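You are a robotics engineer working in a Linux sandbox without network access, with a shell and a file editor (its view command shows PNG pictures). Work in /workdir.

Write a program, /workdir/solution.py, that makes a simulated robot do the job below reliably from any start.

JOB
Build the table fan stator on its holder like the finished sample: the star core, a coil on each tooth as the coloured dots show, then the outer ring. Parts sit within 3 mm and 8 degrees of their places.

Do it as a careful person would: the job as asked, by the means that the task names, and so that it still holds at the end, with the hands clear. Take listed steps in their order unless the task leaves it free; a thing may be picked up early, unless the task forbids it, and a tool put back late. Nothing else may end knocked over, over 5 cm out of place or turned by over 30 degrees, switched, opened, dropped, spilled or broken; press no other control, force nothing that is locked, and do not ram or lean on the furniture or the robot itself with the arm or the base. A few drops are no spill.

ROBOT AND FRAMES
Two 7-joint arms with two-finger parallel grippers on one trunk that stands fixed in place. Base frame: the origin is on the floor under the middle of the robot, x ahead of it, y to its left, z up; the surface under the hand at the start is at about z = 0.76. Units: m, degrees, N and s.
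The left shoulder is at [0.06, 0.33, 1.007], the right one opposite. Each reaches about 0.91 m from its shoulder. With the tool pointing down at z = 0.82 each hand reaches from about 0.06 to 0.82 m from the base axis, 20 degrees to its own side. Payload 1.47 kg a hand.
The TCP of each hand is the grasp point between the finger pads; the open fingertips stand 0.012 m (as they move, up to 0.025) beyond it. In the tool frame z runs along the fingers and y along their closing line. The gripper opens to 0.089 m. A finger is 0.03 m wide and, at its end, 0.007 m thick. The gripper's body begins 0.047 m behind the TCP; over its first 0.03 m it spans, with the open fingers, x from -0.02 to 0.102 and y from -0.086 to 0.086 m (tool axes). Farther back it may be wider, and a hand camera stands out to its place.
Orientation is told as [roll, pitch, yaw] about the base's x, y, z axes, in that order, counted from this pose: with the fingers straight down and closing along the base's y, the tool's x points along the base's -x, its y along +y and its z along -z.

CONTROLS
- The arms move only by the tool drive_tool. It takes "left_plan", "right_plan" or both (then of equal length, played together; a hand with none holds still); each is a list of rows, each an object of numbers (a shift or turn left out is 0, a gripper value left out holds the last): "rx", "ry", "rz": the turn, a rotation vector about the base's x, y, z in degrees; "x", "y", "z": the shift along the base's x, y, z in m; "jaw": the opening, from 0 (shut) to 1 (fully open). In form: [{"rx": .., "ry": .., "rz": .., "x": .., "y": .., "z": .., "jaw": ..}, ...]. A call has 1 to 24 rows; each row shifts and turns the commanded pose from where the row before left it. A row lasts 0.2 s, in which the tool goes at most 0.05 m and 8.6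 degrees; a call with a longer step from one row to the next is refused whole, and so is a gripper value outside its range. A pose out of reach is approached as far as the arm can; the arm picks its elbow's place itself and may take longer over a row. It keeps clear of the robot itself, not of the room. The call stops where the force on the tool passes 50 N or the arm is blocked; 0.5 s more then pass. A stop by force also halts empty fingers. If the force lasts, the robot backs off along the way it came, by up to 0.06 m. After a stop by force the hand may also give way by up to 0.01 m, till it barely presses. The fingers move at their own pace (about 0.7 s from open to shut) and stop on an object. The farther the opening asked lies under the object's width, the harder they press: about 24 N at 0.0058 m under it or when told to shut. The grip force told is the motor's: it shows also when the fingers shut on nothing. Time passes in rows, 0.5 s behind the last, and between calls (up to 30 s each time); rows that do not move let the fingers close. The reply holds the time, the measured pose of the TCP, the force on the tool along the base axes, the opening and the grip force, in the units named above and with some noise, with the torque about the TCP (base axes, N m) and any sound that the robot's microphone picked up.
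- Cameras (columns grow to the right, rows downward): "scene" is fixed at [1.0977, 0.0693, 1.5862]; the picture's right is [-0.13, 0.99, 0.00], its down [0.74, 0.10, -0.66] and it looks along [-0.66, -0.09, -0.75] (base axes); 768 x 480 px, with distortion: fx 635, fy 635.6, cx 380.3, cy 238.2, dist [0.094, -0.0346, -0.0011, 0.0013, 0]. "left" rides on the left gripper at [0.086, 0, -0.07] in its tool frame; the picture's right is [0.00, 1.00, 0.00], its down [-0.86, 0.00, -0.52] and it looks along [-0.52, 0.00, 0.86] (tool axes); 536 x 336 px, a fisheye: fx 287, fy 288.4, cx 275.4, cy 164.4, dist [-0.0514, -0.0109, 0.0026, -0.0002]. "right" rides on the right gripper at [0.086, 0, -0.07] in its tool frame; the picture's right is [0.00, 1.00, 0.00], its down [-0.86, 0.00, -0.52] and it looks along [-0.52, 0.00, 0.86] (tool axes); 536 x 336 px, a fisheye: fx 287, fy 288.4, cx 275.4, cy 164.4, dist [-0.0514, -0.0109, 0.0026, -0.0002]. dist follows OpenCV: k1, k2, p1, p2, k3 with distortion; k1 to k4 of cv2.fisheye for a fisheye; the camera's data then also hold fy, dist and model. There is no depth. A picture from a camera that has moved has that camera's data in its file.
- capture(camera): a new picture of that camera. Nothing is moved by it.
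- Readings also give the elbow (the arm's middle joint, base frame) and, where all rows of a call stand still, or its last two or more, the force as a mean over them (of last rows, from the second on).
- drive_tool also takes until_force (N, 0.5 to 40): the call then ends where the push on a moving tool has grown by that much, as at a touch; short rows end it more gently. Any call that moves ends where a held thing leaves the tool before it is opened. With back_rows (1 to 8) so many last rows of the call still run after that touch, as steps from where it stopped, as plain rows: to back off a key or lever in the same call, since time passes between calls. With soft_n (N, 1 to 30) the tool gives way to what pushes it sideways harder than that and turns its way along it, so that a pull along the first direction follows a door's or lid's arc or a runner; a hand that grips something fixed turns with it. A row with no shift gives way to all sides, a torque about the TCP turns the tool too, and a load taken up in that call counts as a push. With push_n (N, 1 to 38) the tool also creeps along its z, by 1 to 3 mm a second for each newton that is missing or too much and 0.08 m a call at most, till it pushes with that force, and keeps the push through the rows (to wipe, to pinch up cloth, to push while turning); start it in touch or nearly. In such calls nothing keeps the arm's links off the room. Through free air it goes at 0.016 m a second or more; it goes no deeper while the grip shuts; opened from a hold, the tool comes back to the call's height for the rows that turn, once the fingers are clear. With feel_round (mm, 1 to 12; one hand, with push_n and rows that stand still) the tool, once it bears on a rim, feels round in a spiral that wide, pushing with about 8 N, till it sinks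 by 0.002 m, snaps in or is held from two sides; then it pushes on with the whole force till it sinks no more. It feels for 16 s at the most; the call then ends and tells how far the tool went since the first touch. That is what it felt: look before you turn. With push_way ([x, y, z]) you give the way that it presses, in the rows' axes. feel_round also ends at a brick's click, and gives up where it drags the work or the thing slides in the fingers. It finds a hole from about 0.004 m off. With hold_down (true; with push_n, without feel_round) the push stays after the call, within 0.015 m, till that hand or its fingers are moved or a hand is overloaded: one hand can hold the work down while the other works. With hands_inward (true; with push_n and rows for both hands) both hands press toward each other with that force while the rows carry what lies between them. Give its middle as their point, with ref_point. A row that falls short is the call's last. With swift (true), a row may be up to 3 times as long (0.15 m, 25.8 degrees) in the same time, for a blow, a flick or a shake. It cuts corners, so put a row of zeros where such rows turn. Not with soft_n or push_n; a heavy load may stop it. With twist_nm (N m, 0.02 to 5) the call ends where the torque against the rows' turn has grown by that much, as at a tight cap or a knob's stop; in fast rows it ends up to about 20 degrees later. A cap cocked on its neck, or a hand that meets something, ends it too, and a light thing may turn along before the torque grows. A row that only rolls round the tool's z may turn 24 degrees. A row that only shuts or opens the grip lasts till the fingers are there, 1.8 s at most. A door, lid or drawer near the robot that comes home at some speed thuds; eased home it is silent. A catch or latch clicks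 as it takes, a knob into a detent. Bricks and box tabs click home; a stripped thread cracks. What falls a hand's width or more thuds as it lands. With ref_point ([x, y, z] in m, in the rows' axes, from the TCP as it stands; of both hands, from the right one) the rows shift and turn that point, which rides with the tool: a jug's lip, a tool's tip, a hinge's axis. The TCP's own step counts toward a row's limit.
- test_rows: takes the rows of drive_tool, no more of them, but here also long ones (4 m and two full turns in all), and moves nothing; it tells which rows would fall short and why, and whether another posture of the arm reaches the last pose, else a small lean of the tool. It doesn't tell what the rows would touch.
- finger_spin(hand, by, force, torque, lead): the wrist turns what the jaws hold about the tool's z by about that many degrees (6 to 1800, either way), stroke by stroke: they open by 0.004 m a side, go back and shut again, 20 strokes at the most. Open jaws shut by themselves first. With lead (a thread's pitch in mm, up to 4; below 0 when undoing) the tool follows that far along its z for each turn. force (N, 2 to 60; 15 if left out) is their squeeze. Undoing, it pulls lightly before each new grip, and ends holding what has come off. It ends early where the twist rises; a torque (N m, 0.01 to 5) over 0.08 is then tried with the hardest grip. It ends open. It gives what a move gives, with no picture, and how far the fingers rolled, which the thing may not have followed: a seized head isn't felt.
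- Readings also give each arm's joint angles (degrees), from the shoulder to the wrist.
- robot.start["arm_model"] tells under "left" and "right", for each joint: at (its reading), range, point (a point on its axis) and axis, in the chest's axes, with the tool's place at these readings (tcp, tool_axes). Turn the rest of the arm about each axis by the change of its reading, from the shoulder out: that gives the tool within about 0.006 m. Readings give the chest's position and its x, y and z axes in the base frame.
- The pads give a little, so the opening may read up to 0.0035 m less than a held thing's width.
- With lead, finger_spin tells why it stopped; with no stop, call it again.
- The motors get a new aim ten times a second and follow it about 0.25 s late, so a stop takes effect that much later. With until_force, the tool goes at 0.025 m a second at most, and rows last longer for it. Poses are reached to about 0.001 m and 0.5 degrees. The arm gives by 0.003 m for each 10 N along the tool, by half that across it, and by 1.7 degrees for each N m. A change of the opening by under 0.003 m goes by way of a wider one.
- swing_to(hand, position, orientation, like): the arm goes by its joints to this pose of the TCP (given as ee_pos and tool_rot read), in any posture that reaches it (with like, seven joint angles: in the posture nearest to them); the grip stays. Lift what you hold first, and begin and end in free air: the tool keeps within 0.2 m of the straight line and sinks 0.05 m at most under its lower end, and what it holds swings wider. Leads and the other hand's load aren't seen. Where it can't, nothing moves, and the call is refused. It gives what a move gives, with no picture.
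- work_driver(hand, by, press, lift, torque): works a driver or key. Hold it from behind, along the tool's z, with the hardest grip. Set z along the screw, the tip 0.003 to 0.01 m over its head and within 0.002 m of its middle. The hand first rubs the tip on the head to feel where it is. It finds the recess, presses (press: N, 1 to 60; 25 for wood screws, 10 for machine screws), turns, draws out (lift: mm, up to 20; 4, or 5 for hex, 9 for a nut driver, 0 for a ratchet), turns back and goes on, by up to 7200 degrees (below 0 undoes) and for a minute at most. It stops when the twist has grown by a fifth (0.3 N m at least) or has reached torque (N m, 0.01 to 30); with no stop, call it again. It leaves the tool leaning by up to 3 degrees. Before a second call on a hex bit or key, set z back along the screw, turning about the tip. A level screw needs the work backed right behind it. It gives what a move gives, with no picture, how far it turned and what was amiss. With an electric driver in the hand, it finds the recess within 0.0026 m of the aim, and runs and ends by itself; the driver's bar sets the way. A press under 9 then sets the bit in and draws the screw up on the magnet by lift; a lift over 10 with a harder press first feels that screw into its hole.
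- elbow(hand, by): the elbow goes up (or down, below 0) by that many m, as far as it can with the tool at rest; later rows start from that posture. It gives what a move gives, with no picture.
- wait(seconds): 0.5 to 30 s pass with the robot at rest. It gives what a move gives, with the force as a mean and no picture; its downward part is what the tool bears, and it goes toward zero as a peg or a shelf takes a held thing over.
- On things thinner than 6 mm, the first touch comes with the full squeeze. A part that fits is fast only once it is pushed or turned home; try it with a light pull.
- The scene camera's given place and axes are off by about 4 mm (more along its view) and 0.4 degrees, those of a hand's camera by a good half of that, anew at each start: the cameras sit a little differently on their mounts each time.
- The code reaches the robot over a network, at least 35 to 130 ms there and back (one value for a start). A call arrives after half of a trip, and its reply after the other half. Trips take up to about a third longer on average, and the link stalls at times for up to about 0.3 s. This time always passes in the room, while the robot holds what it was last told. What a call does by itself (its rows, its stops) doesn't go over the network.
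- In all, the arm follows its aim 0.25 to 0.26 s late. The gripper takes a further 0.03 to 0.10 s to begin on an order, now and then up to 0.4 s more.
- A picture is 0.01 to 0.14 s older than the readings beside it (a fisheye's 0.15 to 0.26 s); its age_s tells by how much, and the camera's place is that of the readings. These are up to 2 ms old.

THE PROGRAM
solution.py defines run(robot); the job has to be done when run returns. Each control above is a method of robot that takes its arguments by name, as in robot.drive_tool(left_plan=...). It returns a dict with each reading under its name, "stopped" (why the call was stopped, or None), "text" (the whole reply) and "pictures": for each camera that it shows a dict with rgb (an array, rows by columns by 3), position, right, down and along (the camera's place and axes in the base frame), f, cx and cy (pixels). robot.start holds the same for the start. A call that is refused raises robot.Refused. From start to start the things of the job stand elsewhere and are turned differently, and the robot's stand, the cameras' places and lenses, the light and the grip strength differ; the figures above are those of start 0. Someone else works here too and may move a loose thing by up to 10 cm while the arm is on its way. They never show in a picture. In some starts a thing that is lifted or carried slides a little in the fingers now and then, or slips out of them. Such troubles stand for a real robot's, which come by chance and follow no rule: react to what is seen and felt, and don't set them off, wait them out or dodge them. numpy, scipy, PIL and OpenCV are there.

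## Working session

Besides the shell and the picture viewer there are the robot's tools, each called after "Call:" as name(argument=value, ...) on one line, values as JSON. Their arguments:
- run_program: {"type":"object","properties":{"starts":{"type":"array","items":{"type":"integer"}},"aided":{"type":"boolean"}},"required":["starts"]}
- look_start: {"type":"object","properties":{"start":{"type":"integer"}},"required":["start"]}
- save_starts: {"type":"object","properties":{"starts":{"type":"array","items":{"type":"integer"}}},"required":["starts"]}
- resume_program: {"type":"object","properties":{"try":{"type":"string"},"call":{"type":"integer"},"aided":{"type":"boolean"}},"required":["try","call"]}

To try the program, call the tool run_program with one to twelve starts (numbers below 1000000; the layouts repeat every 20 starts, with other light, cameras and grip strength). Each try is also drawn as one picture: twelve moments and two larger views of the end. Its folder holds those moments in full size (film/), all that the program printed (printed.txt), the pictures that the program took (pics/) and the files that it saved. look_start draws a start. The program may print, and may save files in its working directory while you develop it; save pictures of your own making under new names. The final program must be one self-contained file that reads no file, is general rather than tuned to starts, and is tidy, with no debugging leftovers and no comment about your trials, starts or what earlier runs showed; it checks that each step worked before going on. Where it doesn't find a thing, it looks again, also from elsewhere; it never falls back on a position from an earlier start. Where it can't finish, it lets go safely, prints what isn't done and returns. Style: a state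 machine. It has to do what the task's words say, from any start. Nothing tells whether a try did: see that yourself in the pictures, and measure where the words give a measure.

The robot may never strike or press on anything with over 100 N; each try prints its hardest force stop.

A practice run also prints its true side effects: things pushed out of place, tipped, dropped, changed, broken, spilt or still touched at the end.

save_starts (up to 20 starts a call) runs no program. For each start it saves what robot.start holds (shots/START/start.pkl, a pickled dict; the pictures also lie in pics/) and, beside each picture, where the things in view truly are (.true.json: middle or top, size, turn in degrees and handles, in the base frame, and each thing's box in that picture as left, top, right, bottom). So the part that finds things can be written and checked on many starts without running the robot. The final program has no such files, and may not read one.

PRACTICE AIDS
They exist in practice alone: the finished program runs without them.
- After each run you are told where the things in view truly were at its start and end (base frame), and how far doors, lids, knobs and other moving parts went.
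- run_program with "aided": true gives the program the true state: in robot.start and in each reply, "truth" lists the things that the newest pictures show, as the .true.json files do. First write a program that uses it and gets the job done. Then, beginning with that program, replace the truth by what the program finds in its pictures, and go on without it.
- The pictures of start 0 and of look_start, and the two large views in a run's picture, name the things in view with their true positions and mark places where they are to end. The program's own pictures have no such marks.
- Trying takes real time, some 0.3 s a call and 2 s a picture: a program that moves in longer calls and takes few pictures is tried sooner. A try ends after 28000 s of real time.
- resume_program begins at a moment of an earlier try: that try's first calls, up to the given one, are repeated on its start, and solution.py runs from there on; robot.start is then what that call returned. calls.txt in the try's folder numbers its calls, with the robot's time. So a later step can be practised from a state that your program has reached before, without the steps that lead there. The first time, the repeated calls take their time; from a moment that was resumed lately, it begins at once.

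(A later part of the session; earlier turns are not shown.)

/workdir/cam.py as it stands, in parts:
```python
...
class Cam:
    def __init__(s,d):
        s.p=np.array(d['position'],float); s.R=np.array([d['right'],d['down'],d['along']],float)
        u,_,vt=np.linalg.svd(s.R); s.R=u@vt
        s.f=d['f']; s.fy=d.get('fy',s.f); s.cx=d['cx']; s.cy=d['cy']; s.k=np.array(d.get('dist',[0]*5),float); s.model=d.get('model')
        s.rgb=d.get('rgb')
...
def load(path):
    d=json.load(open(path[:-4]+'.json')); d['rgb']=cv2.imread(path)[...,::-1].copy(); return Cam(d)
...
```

View /workdir/v/a.png

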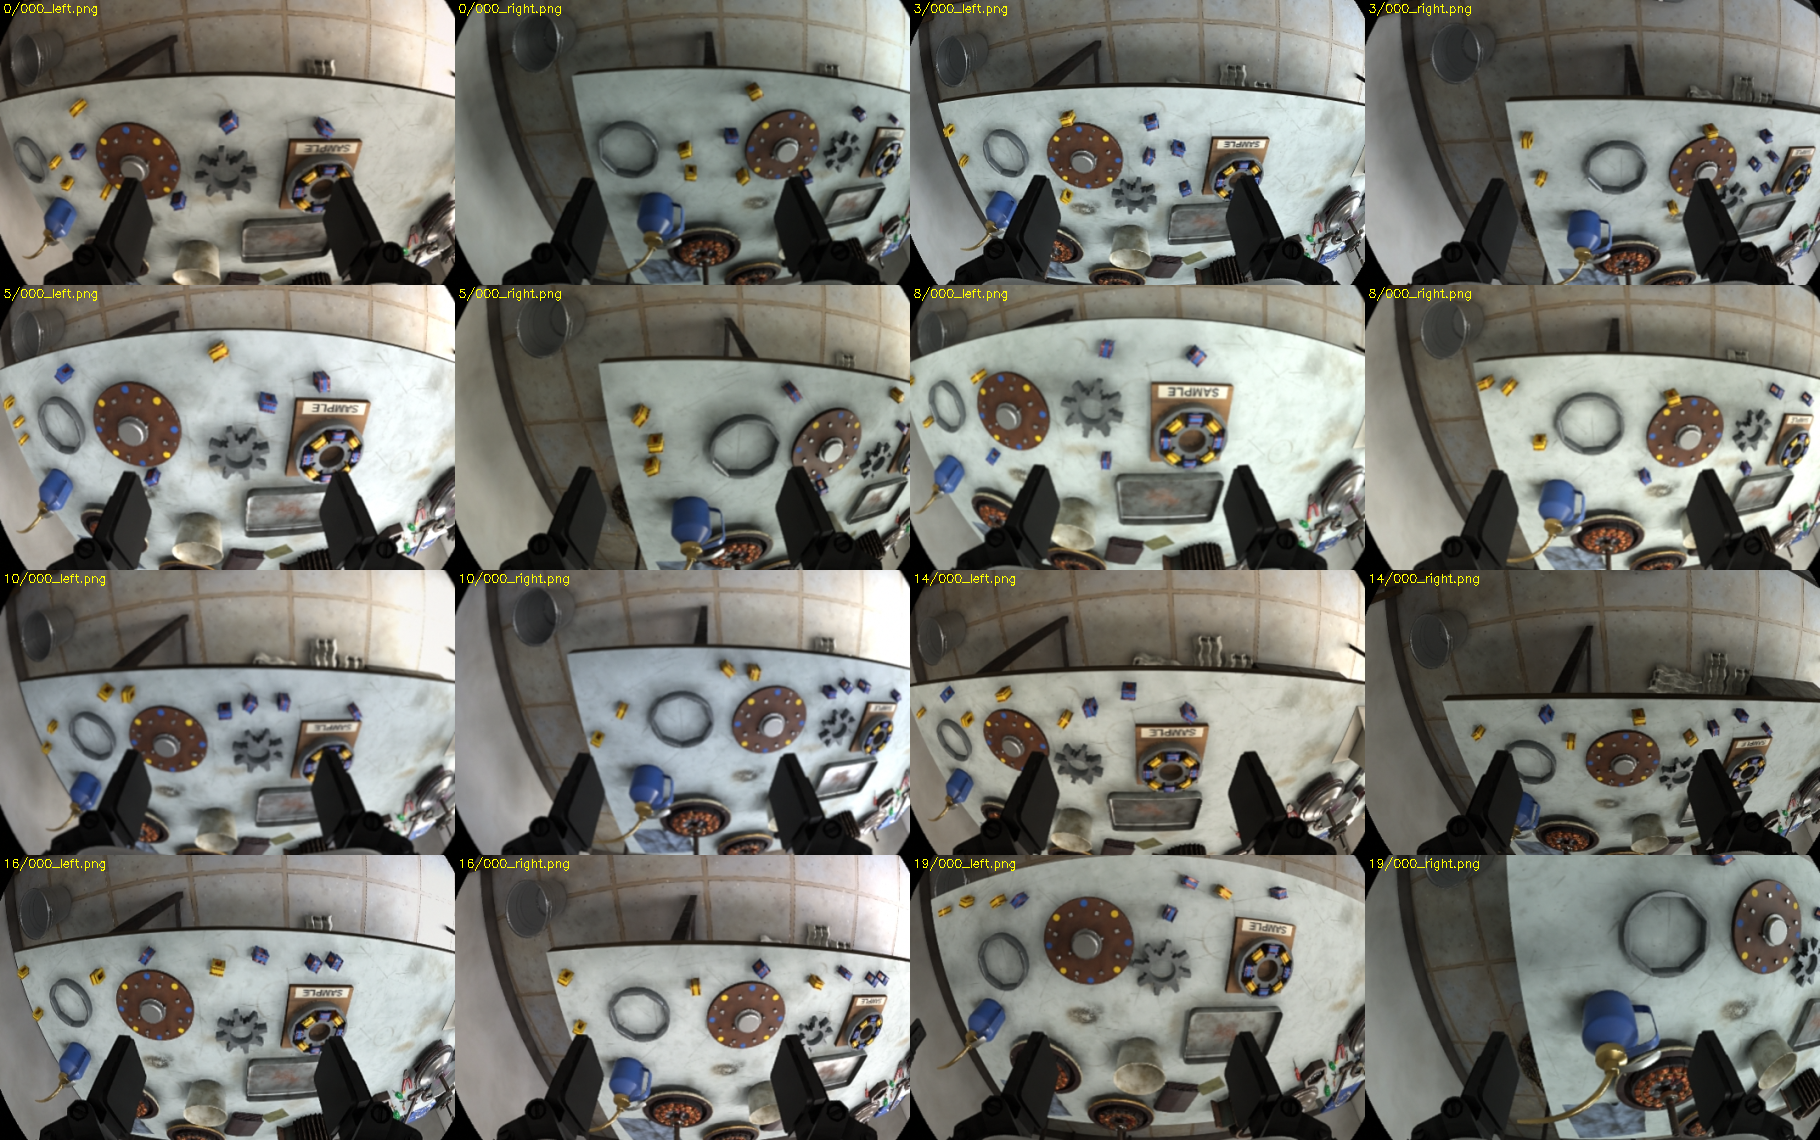

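```bash
mkdir -p /workdir/src && cd /workdir && df -h . | tail -1 && cat > src/a_base.py <<'E'
"""Builds the table fan stator on its holder: the star core, a coil on each tooth, the outer ring.

Lengths are in m, angles in degrees. A hand's frame has its origin at the TCP; with the fingers
straight down its z points up, its y along the closing line and its x away from the hand's camera.
"""
import itertools
from dataclasses import dataclass, replace
from enum import Enum, auto
from functools import cached_property

import cv2
import numpy as np
from scipy.optimize import least_squares, linear_sum_assignment
from scipy.spatial.transform import Rotation

# ------------------------------------------------------------------ the parts

TABLE = 0.760
PLATE = TABLE + 0.010               # top of the holder's plate
PLATE_RADIUS = 0.082
DOT_CIRCLE, DOT_RADIUS = 0.072, 0.006
POST_TOP, POST_RADIUS = TABLE + 0.028, 0.0215
SEAT = TABLE + 0.0262               # height of the middle of every seated part

STACK = 0.020                       # height of the core and of the ring
CORE_BORE, CORE_HUB, CORE_SHOULDER, CORE_TIP = 0.022, 0.030, 0.0343, 0.0517
SHOULDER_WIDTH, TOOTH_WIDTH = 0.018, 0.010
RING_BORE, RING_RADIUS = 0.052, 0.0605
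COIL = np.array([0.016, 0.0226, 0.0326])    # along its bore, across, up
COIL_SEAT = CORE_SHOULDER + COIL[0] / 2     # from the holder's axis to a seated coil's middle
COLOURS = ("blue", "yellow")

UP = np.array([0.0, 0.0, 1.0])


def turn(roll=0.0, pitch=0.0, yaw=0.0):
    return Rotation.from_euler("xyz", [roll, pitch, yaw], degrees=True).as_matrix()


def heading(yaw):
    """The level unit vector (or vectors) at this yaw."""
    a = np.radians(yaw)
    return np.stack([np.cos(a), np.sin(a), np.zeros_like(a)], -1)


def bearing(vector):
    return float(np.degrees(np.arctan2(vector[1], vector[0])))


def wrap(angle, period=360.0):
    return (angle + period / 2) % period - period / 2


def level_distance(a, b):
    return np.linalg.norm((np.asarray(a) - b)[..., :2], axis=-1)


def at_height(point, z):
    return np.array([point[0], point[1], z])


def unit(vectors):
    return vectors / np.maximum(np.linalg.norm(vectors, axis=-1, keepdims=True), 1e-12)


@dataclass(frozen=True, eq=False)
class Pose:
    """Where a frame is: its origin, and its axes as the columns of a matrix."""
    point: np.ndarray
    axes: np.ndarray

    @staticmethod
    def level(point, yaw=0.0):
        return Pose(np.array(point, float), turn(yaw=yaw))

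    @property
    def yaw(self):
        return bearing(self.axes[:, 1]) - 90.0

    @property
    def tilt(self):
        return float(np.degrees(np.arccos(np.clip(self.axes[2, 2], -1, 1))))

    @property
    def inverse(self):
        return Pose(-self.point @ self.axes, self.axes.T)

    def __matmul__(self, other):
        return Pose(self.place(other.point), self.axes @ other.axes)

    def place(self, points):
        return np.asarray(points) @ self.axes.T + self.point

    def local(self, points):
        return (np.asarray(points) - self.point) @ self.axes

    def shifted(self, shift):
        return Pose(self.point + shift, self.axes)

    def at_height(self, z):
        return Pose(at_height(self.point, z), self.axes)

    def spun(self, roll=0.0, pitch=0.0, yaw=0.0):
        """Turned about its own axes."""
        return Pose(self.point, self.axes @ turn(roll, pitch, yaw))

    def nudged(self, step):
        """Shifted by step[:3] and turned about its origin by the rotation vector step[3:]."""
        return Pose(self.point + step[:3], Rotation.from_rotvec(step[3:]).as_matrix() @ self.axes)


@dataclass(frozen=True, eq=False)
class Thing:
    """A part: "core", "ring" or a coil's colour. Its x runs along a tooth, a flat's normal or the bore."""
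    kind: str
    pose: Pose

    @property
    def is_coil(self):
        return self.kind in COLOURS

    @property
    def name(self):
        return f"{self.kind} coil" if self.is_coil else self.kind

    def likenesses(self):
        """The poses in which it looks just the same."""
        if self.is_coil:
            return [self.pose.spun(roll, 0, yaw) for roll in (0, 180) for yaw in (0, 180)]
        return [self.pose.spun(yaw=yaw) for yaw in range(0, 360, 45)]


E
cat > src/b_view.py <<'E'
# ------------------------------------------------------------------ pictures

FINGER_TIP = 0.025                  # beyond the TCP, with the fingers nearly shut
FULL_OPENING = 0.0889


def finger_boxes(opening):
    """Both fingers as boxes (lowest corner, highest corner) in the hand's frame."""
    tip = np.interp(opening, [0.025, 0.040, 0.053, 0.071, FULL_OPENING],
                    [FINGER_TIP, 0.0239, 0.0223, 0.0182, 0.012])
    y = opening / 2
    one = np.array([[[-0.015, y, -tip], [0.015, y + 0.007, 0.015 - tip]],
                    [[-0.015, y, 0.015 - tip], [0.015, y + 0.013, 0.045 - tip]],
                    [[-0.018, y - 0.002, 0.045 - tip], [0.018, y + 0.032, 0.050]]])
    return np.concatenate([one, np.sort(one * [1, -1, 1], axis=1)])


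def corners(low, high):
    return np.array(list(itertools.product(*zip(low, high))))


def sample(image, pixels):
    """The image's values at these (column, row) places, of any shape."""
    flat = np.asarray(pixels, np.float32).reshape(-1, 2)
    padded = np.resize(flat, (-(-len(flat) // 1024), 1024, 2))
    values = cv2.remap(image, padded, None, cv2.INTER_LINEAR, borderMode=cv2.BORDER_REPLICATE)
    return values.reshape(-1, *image.shape[2:])[:len(flat)].reshape(pixels.shape[:-1] + image.shape[2:])


def ramp(values, low, high):
    return np.clip((values - low) / (high - low), 0, 1)


def camera_pose(picture):
    axes = np.array([picture["right"], picture["down"], picture["along"]], float).T
    return Pose(np.array(picture["position"], float), Rotation.from_matrix(axes).as_matrix())


class View:
    """A picture and its camera; for a hand's camera also that hand's pose and opening."""

    def __init__(self, picture, camera=None, hand=None, opening=None):
        self.rgb = np.asarray(picture["rgb"])[..., :3]
        self.camera = camera or camera_pose(picture)
        self.hand, self.opening = hand, opening
        self.focal = np.array([picture["f"], picture.get("fy", picture["f"])])
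        self.middle = np.array([picture["cx"], picture["cy"]])
        self.fisheye = picture.get("model") == "fisheye"
        self.lens = np.array(picture.get("dist", np.zeros(5)), float)

    def project(self, points, camera=None):
        x, y, z = np.moveaxis((camera or self.camera).local(points), -1, 0)
        k = self.lens
        if self.fisheye:
            radius = np.maximum(np.hypot(x, y), 1e-9)
            angle = np.minimum(np.arctan2(radius, z), 1.5)
            a2 = angle * angle
            scale = angle * (1 + a2 * (k[0] + a2 * (k[1] + a2 * (k[2] + a2 * k[3])))) / radius
            x, y = x * scale, y * scale
        else:
            x, y = x / np.maximum(z, 1e-3), y / np.maximum(z, 1e-3)
            r2 = np.minimum(x * x + y * y, 1.5)
            scale = 1 + r2 * (k[0] + r2 * (k[1] + r2 * k[4]))
            x, y = (x * scale + 2 * k[2] * x * y + k[3] * (r2 + 2 * x * x),
                    y * scale + 2 * k[3] * x * y + k[2] * (r2 + 2 * y * y))
        return np.stack([x, y], -1) * self.focal + self.middle

    def pixel_size(self, point):
        return float(np.linalg.norm(point - self.camera.point) / self.focal[0])

    @cached_property
    def clear(self):
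        """1 where the picture shows the room, 0 on the hand's own fingers and on its border."""
        mask = np.zeros(self.rgb.shape[:2], np.uint8)
        mask[2:-2, 2:-2] = 1
        if self.hand is not None:
            for low, high in finger_boxes(self.opening):
                pixels = self.project(self.hand.place(corners(low - 0.001, high + 0.001)))
                cv2.fillConvexPoly(mask, cv2.convexHull(np.round(pixels).astype(np.int32)), 0)
        return mask.astype(np.float32)

    def shows(self, points):
        return sample(self.clear, self.project(points)) > 0.99

    @cached_property
    def balanced(self):
        """The picture with the bare table at 150 in every colour."""
        points = Grid((0.58, 0.0), (0.22, 0.5), 0.006, TABLE).points
        seen = sample(self.rgb, self.project(points))[self.shows(points)].astype(float)
        if len(seen) < 50:
            seen = self.rgb.reshape(-1, 3).astype(float)
        light = seen.sum(1)
        low, high = np.percentile(light, [55, 90])
        white = np.median(seen[(light >= low) & (light <= high)], axis=0)
        return (self.rgb * (150 / np.maximum(white, 1))).astype(np.float32)

    @cached_property
    def paints(self):
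        """How blue, how yellow and how brown (wood or copper) each pixel is, from 0 to 1."""
        red, green, blue = np.moveaxis(np.log(cv2.GaussianBlur(self.balanced, (0, 0), 0.6) + 10), -1, 0)
        yellow = ramp(green - blue, 0.40, 0.70) * ramp(red - green, 0.55, 0.40)
        bluish = ramp(blue - green, 0.08, 0.28) * ramp(red - blue, 0.15, -0.05)
        brown = ramp(red - green, 0.15, 0.35) * (1 - yellow) * (1 - bluish)
        return np.dstack([bluish, yellow, brown]) * self.clear[..., None]

    def plan(self, image, grid):
        """One of this view's images as seen from straight above, on the grid's level plane."""
        return sample(image, self.project(grid.points))


class Grid:
    """Points on a level plane; rows run along x and columns along y."""

    def __init__(self, centre, half_size, step, z):
        counts = np.round(np.broadcast_to(half_size, 2) / step).astype(int)
        x, y = (c + np.arange(-n, n + 1) * step for c, n in zip(centre, counts))
        self.step = step
        self.points = np.stack(np.broadcast_arrays(x[:, None], y[None, :], z), -1)

    def mean_over(self, image, inner, outer):
        """The image's mean over the ring between these radii, round every point."""
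        radius = level_distance(Grid((0, 0), outer, self.step, 0).points, 0)
        kernel = ((radius >= inner) & (radius <= outer)).astype(np.float32)
        return cv2.filter2D(image, -1, kernel / kernel.sum(), borderType=cv2.BORDER_CONSTANT)

    def peaks(self, score, least, apart):
        """The points where the score is highest and at least that, best first."""
        score = score.copy()
        while score.max() >= least:
            best = self.points[np.unravel_index(score.argmax(), score.shape)]
            yield best
            score[level_distance(self.points, best) < apart] = -np.inf


@dataclass
class Edges:
    """Model points with the edge that a view shows next to each."""
    view: View
    points: np.ndarray
    pixels: np.ndarray
    normals: np.ndarray
    weights: np.ndarray

    def misses(self, pose, camera=None):
        """How many pixels each point of the model at this pose lies beside its edge."""
        return ((self.view.project(pose.place(self.points), camera) - self.pixels) * self.normals).sum(-1)


def match_edges(view, pose, points, tangents, reach):
    """Looks for the best edge across the model's outline, up to `reach` pixels from each point."""
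    shown = view.shows(pose.place(points))
    points, tangents = points[shown], tangents[shown]
    if not len(points):
        return Edges(view, points, np.zeros((0, 2)), np.zeros((0, 2)), np.zeros(0))
    pixels = view.project(pose.place(points))
    along = unit(view.project(pose.place(points + 1e-4 * tangents)) - pixels)
    normals = along[:, ::-1] * [1, -1]
    steps = np.arange(-reach - 1, reach + 1.01, 0.5)
    line = pixels[:, None] + steps[:, None] * normals[:, None]
    profile = sum(sample(view.balanced, line + side * along[:, None]) for side in (-1, 0, 1)) / 3
    slope = np.linalg.norm(profile[:, 2:] - profile[:, :-2], axis=-1)
    slope /= np.sqrt(profile.mean((1, 2)) + 20)[:, None]
    before, here, after = slope[:, :-2], slope[:, 1:-1], slope[:, 2:]
    merit = here * ((here >= before) & (here > after)) * np.exp(-0.5 * (steps[2:-2] / (0.7 * reach)) ** 2)
    best = np.arange(len(points)), merit.argmax(1)
    bend = np.minimum(before[best] - 2 * here[best] + after[best], -1e-6)
    offset = steps[2:-2][best[1]] + np.clip(0.25 * (before[best] - after[best]) / bend, -0.25, 0.25)
    weights = ramp(here[best], 0.25, 1.2) * (merit[best] > 0)
    return Edges(view, points, pixels + offset[:, None] * normals, normals, weights)


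def circle(radius, z, count):
    """Points and tangents of a level circle."""
    angles = np.arange(count) * 360 / count
    return radius * heading(angles) + z * UP, heading(angles + 90)


# ------------------------------------------------------------------ the holder

def dot_centres(holder):
    return holder.place(DOT_CIRCLE * heading(np.arange(8) * 45.0))


def find_holder(view, centre=(0.55, 0.0), half_size=(0.35, 0.5)):
    """The pose of the brown plate with its eight dots (x towards a dot), or None."""
    grid = Grid(centre, np.add(half_size, 0.1), 0.002, PLATE)
    paints = view.plan(view.paints, grid)
    brown, dotted = paints[..., 2], grid.mean_over(paints[..., 0] + paints[..., 1], 0, DOT_RADIUS * 0.7)
    dotted -= grid.mean_over(paints[..., 0] + paints[..., 1], DOT_RADIUS * 1.6, DOT_RADIUS * 2.2)
    plate = grid.mean_over(brown, 0.036, 0.078) - grid.mean_over(brown, 0.092, 0.102)
    yaws = np.arange(-22.5, 22.5, 1.5)
    spokes = DOT_CIRCLE * heading(yaws[:, None] + np.arange(8) * 45.0)
    best, found = 0.3, None
    for guess in itertools.islice(grid.peaks(plate, 0.25, 0.05), 4):
        centres = Grid(guess[:2], 0.03, 0.002, PLATE).points.reshape(-1, 1, 1, 3)
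        cells = (centres + spokes - grid.points[0, 0]) / grid.step
        score = np.sort(sample(dotted, cells[..., 1::-1]), axis=-1)[..., 2:].mean(-1)
        place, yaw = np.unravel_index(score.argmax(), score.shape)
        if score.max() > best:
            best, found = score.max(), Pose.level(centres[place, 0, 0], yaws[yaw])
    return found


def dot_colours(views, holder):
    """The colour of each dot, or None where no view tells."""
    patch = dot_centres(holder)[:, None] + circle(DOT_RADIUS / 2, 0, 8)[0]
    votes = sum(sample(view.paints, view.project(patch)).mean(1)[:, :2] for view in views)
    return [COLOURS[v.argmax()] if v.max() > 0.5 + 2 * v.min() else None for v in votes]


def calibrate(views, sightings, mount):
    """The holder's pose and the camera's pose on its hand, from views of the dots; or None."""
    rim, tangents = circle(DOT_RADIUS, 0, 16)
    points = (dot_centres(Pose.level((0, 0, 0)))[:, None] + rim).reshape(-1, 3)
    tangents = np.tile(tangents, (8, 1))
    first = sightings[0]
    poses = [p.spun(yaw=wrap(p.yaw - first.yaw, 45) - (p.yaw - first.yaw)) for p in sightings]
    spread = np.repeat([0.004, 0.008], 3)

    def unpack(x):
        return first.nudged(np.array([x[0], x[1], 0, 0, 0, x[2]])), mount.nudged(x[3:])

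    def misses(x):
        holder, camera = unpack(x)
        return np.concatenate([e.weights * e.misses(holder, e.view.hand @ camera) for e in edges]
                              + [x[3:] / spread])

    x = np.zeros(9)
    for reach in (5, 3, 2, 2):
        edges = [match_edges(view, pose, points, tangents, reach) for view, pose in zip(views, poses)]
        x = least_squares(misses, x, x_scale=0.001, loss="soft_l1", f_scale=0.3).x
        holder, camera = unpack(x)
        poses = [holder] * len(views)
        for view in views:
            view.camera = view.hand @ camera
    agreeing = [(e.weights * (np.abs(e.misses(holder)) < 1.0)).sum() for e in edges]
    return (holder, camera) if sum(count > 30 for count in agreeing) >= 3 else None


E
cat > dv.py <<'E'
import sys,json,pickle,glob,os,time
for f in sorted(glob.glob('/workdir/src/[a-c]_*.py')): exec(compile(open(f).read(),f,'exec'))
np.set_printoptions(suppress=True,linewidth=200,precision=4)
def save(n,im): cv2.imwrite(n,np.ascontiguousarray(np.clip(im,0,255).astype(np.uint8)[...,::-1]))
def hand_of(r,h): return Pose(np.array(r[h+'_ee_pos']),turn(*r[h+'_tool_rot']))
def shot(i,c):
    s=pickle.load(open(f'/workdir/shots/{i}/start.pkl','rb')); p=s['pictures'][c]
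    return View(p) if c=='scene' else View(p,None,hand_of(s,c),s[c+'_width'])
def shot_truth(i):
    T={}
    for c in ('scene','left','right'):
        for t in json.load(open(f'/workdir/shots/{i}/pics/000_{c}.true.json'))['things']: T[(t['name'],tuple(t['centre']))]=t
    return list(T.values())
def tile(ims,cols):
    h=max(i.shape[0] for i in ims);w=max(i.shape[1] for i in ims)
    ims=[np.pad(i,((0,h-i.shape[0]),(0,w-i.shape[1]),(0,0))) for i in ims]
    while len(ims)%cols: ims.append(np.zeros_like(ims[0]))
    return np.vstack([np.hstack(ims[i:i+cols]) for i in range(0,len(ims),cols)])
E
cat > t1.py <<'E'
from dv import *
for i in range(20):
    T=shot_truth(i); H=np.array([t for t in T if 'sample' in t['name']][0]['centre'])-[0.034,0.325,0]
    o=f'{i:2d}'
    for c in ('scene','left','right'):
        t0=time.time(); v=shot(i,c); h=find_holder(v)
        o+=f' | {c} '+('None' if h is None else f'{((h.point-H)[:2]*1000).round()} {h.yaw:.1f} '+''.join((x or "-")[0] for x in dot_colours([v],h)))+f' {time.time()-t0:.2f}s'
    print(o)
for h in ('left','right'):
    RS=[pickle.load(open(f'runs/007_start0/{h}{i}.pkl','rb')) for i in range(18)]
    mount=hand_of(RS[0][0],h).inverse@camera_pose(RS[0][1]['pictures'][h])
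    print([ (np.round(r[0][h+'_ee_pos'],3).tolist(),r[0][h+'_tool_rot']) for r in RS][:18:2])
    for sel in (range(18),[0,3,6,9],[1,4,7,10],[2,5,8,11],[12,13,14,15]):
        t0=time.time()
        V=[View(RS[i][1]['pictures'][h],hand_of(RS[i][0],h)@mount,hand_of(RS[i][0],h),RS[i][0][h+'_width']) for i in sel]
        S=[find_holder(v,(0.59,0),(0.02,0.02)) for v in V]
        V=[v for v,s in zip(V,S) if s]; S=[s for s in S if s]
        r=calibrate(V,S,mount)
        print(h,len(V),r and (r[0].point,round(r[0].yaw,2),r[1].point*1000,Rotation.from_matrix(r[1].axes@mount.axes.T).as_rotvec(degrees=True),''.join((x or "-")[0] for x in dot_colours(V,r[0]))),time.time()-t0)
E
python3 t1.py
```

```text
/dev/vda        252G  1.6G   80G   2% /
 0 | scene [11.  7.] 0.0 bybybyby 0.20s | left [5. 3.] 0.0 -ybybyby 0.13s | right [3. 1.] 0.0 bybybyby 0.14s
 1 | scene [-2. -2.] 0.0 bybybyby 0.11s | left [-6. -4.] 0.0 bybybyby 0.12s | right [-2. -4.] 0.0 bybybyby 0.14s
 2 | scene None 0.12s | left [ 0. -2.] 0.0 bybybyb- 0.13s | right [2. 0.] 0.0 bybybyby 0.14s
 3 | scene [-4. -2.] 0.0 bybybyby 0.13s | left [-4. -0.] 0.0 bybybyby 0.12s | right [ 2. -0.] 0.0 -ybybyby 0.16s
 4 | scene [ 4. -4.] 0.0 bybybyby 0.11s | left [ 0. -2.] 0.0 bybybyby 0.19s | right [-2. -4.] 0.0 bybybyby 0.14s
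 5 | scene [4. 4.] 0.0 bybybyby 0.16s | left [4. 2.] 1.5 bybybyby 0.12s | right None 0.14s
 6 | scene [2. 0.] 0.0 bybybyby 0.13s | left [-4.  2.] 0.0 bybybyby 0.13s | right [-4.  0.] 0.0 bybybyby 0.15s
 7 | scene [ -6. -14.] 0.0 bybybyby 0.14s | left [-2. -2.] 0.0 bybybyby 0.13s | right [ 0. -0.] 0.0 bybybyby 0.14s
 8 | scene [ 4. -6.] 0.0 bybybyby 0.12s | left [-2.  0.] 0.0 bybybyby 0.18s | right [2. 4.] 0.0 bybybyby 0.15s
 9 | scene [-4.  6.] 0.0 bybybyby 0.13s | left [-6. -2.] 0.0 bybybyby 0.17s | right [-2. -2.] 0.0 bybybyby 0.16s
10 | scene None 0.13s | left [ 0. -2.] 0.0 bybybyby 0.13s | right [ 2. -2.] 0.0 bybybyby 0.14s
11 | scene [-4. -4.] 0.0 bybybyby 0.11s | left [ 2. -2.] 0.0 bybybyby 0.12s | right [-2. -6.] 0.0 bybybyby 0.13s
12 | scene [-11.  -5.] 0.0 bybybyby 0.11s | left [-9. -7.] 0.0 bybybyby 0.12s | right [ -5. -13.] 0.0 bybybyby 0.14s
13 | scene [-2. -4.] 0.0 bybybyby 0.11s | left [-4. -4.] 0.0 bybybyby 0.18s | right [-4. -2.] 0.0 bybybyby 0.14s
14 | scene [-10.   0.] 0.0 bybybyby 0.14s | left [ 0. -4.] 1.5 ---ybyby 0.13s | right [2. 4.] 0.0 bybybyby 0.17s
15 | scene None 0.11s | left [-2. -2.] 0.0 bybybyby 0.13s | right [-2.  2.] 0.0 b-bybyby 0.14s
16 | scene [ 4. -8.] 0.0 bybybyby 0.15s | left [ 0. -4.] 0.0 bybybyby 0.13s | right [0. 0.] 0.0 bybybyby 0.18s
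17 | scene [-2.  0.] 0.0 bybybyby 0.14s | left [ 0. -2.] 0.0 bybybyby 0.18s | right [ 0. -2.] 0.0 bybybyby 0.14s
18 | scene None 0.10s | left [-3. 10.] 0.0 -ybybyby 0.14s | right [-3.  2.] 0.0 b-bybyby 0.18s
19 | scene [  0. -14.] 0.0 bybybyby 0.17s | left [-2. -2.] 0.0 bybybyby 0.16s | right [-4.  2.] 0.0 bybybyby 0.17s
[([0.591, 0.001, 0.841], [0.0, 0.0, 0.0]), ([0.619, -0.023, 0.829], [0.0, 0.0, 0.0]), ([0.583, -0.048, 0.899], [0.1, -0.2, 44.9]), ([0.59, 0.0, 0.841], [0.2, -0.1, 90.1]), ([0.61, 0.029, 0.831], [0.2, -0.1, 90.1]), ([0.64, -0.008, 0.9], [0.1, 0.1, 135.0]), ([0.59, 0.001, 0.84], [0.0, 0.1, 179.9]), ([0.559, 0.022, 0.832], [0.0, 0.1, 179.9]), ([0.596, 0.049, 0.9], [-0.1, 0.1, -135.2])]
left 18 (array([0.59  , 0.0005, 0.77  ]), 0.06, array([-82.2611,  -2.1207,  67.5106]), array([0.0279, 0.0029, 0.0688]), 'bybybyby') 1.175379991531372
left 4 (array([0.59  , 0.0004, 0.77  ]), -0.14, array([-82.2242,  -1.8195,  67.5286]), array([ 0.0333,  0.0332, -0.1222]), 'bybybyby') 0.27237725257873535
left 4 (array([0.59  , 0.0006, 0.77  ]), -0.06, array([-82.1902,  -1.8617,  67.4517]), array([ 0.0144, -0.0004, -0.0529]), 'bybybyby') 0.24692845344543457
left 4 (array([0.59  , 0.0005, 0.77  ]), -0.02, array([-82.0792,  -1.9489,  67.5748]), array([ 0.026 ,  0.0647, -0.0253]), 'bybybyby') 0.25147247314453125
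left 4 (array([0.5901, 0.0003, 0.77  ]), 0.3, array([-82.3453,  -2.2658,  67.4707]), array([ 0.002 , -0.    ,  0.3021]), 'bybybyby') 0.24462366104125977
[([0.59, 0.001, 0.84], [0.2, 0.0, 0.0]), ([0.622, -0.018, 0.83], [0.2, 0.0, 0.0]), ([0.54, 0.007, 0.899], [0.1, -0.1, -45.0]), ([0.589, -0.001, 0.84], [0.1, 0.1, -89.9]), ([0.566, -0.038, 0.82], [0.1, -0.1, -89.9]), ([0.595, 0.04, 0.892], [0.1, 0.1, -135.2]), ([0.589, -0.004, 0.836], [0.0, 0.0, 179.6]), ([0.559, 0.018, 0.829], [0.0, 0.0, 179.5]), ([0.638, -0.01, 0.899], [0.0, 0.0, 134.9])]
right 18 (array([0.59  , 0.0005, 0.77  ]), 0.05, array([-85.1857,  -1.6165,  69.7233]), array([ 0.4162, -0.525 ,  0.0488]), 'bybybyby') 1.0161573886871338
right 4 (array([0.59  , 0.0005, 0.77  ]), -0.46, array([-85.207 ,  -0.8138,  69.7059]), array([ 0.3535, -0.5321, -0.4564]), 'bybybyby') 0.2724895477294922
right 4 (array([0.59  , 0.0006, 0.77  ]), 0.03, array([-85.2037,  -1.2798,  69.8175]), array([ 0.3611, -0.5218,  0.0017]), 'bybybyby') 0.255206823348999
right 4 (array([0.5899, 0.0004, 0.77  ]), 0.2, array([-85.0136,  -1.4725,  69.8019]), array([ 0.2932, -0.4582,  0.1633]), 'bybybyby') 0.2492833137512207
right 4 (array([0.59  , 0.0008, 0.77  ]), -0.13, array([-85.0814,  -1.8209,  69.7702]), array([ 0.5053, -0.5235, -0.1143]), 'bybybyby') 0.2315521240234375
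```

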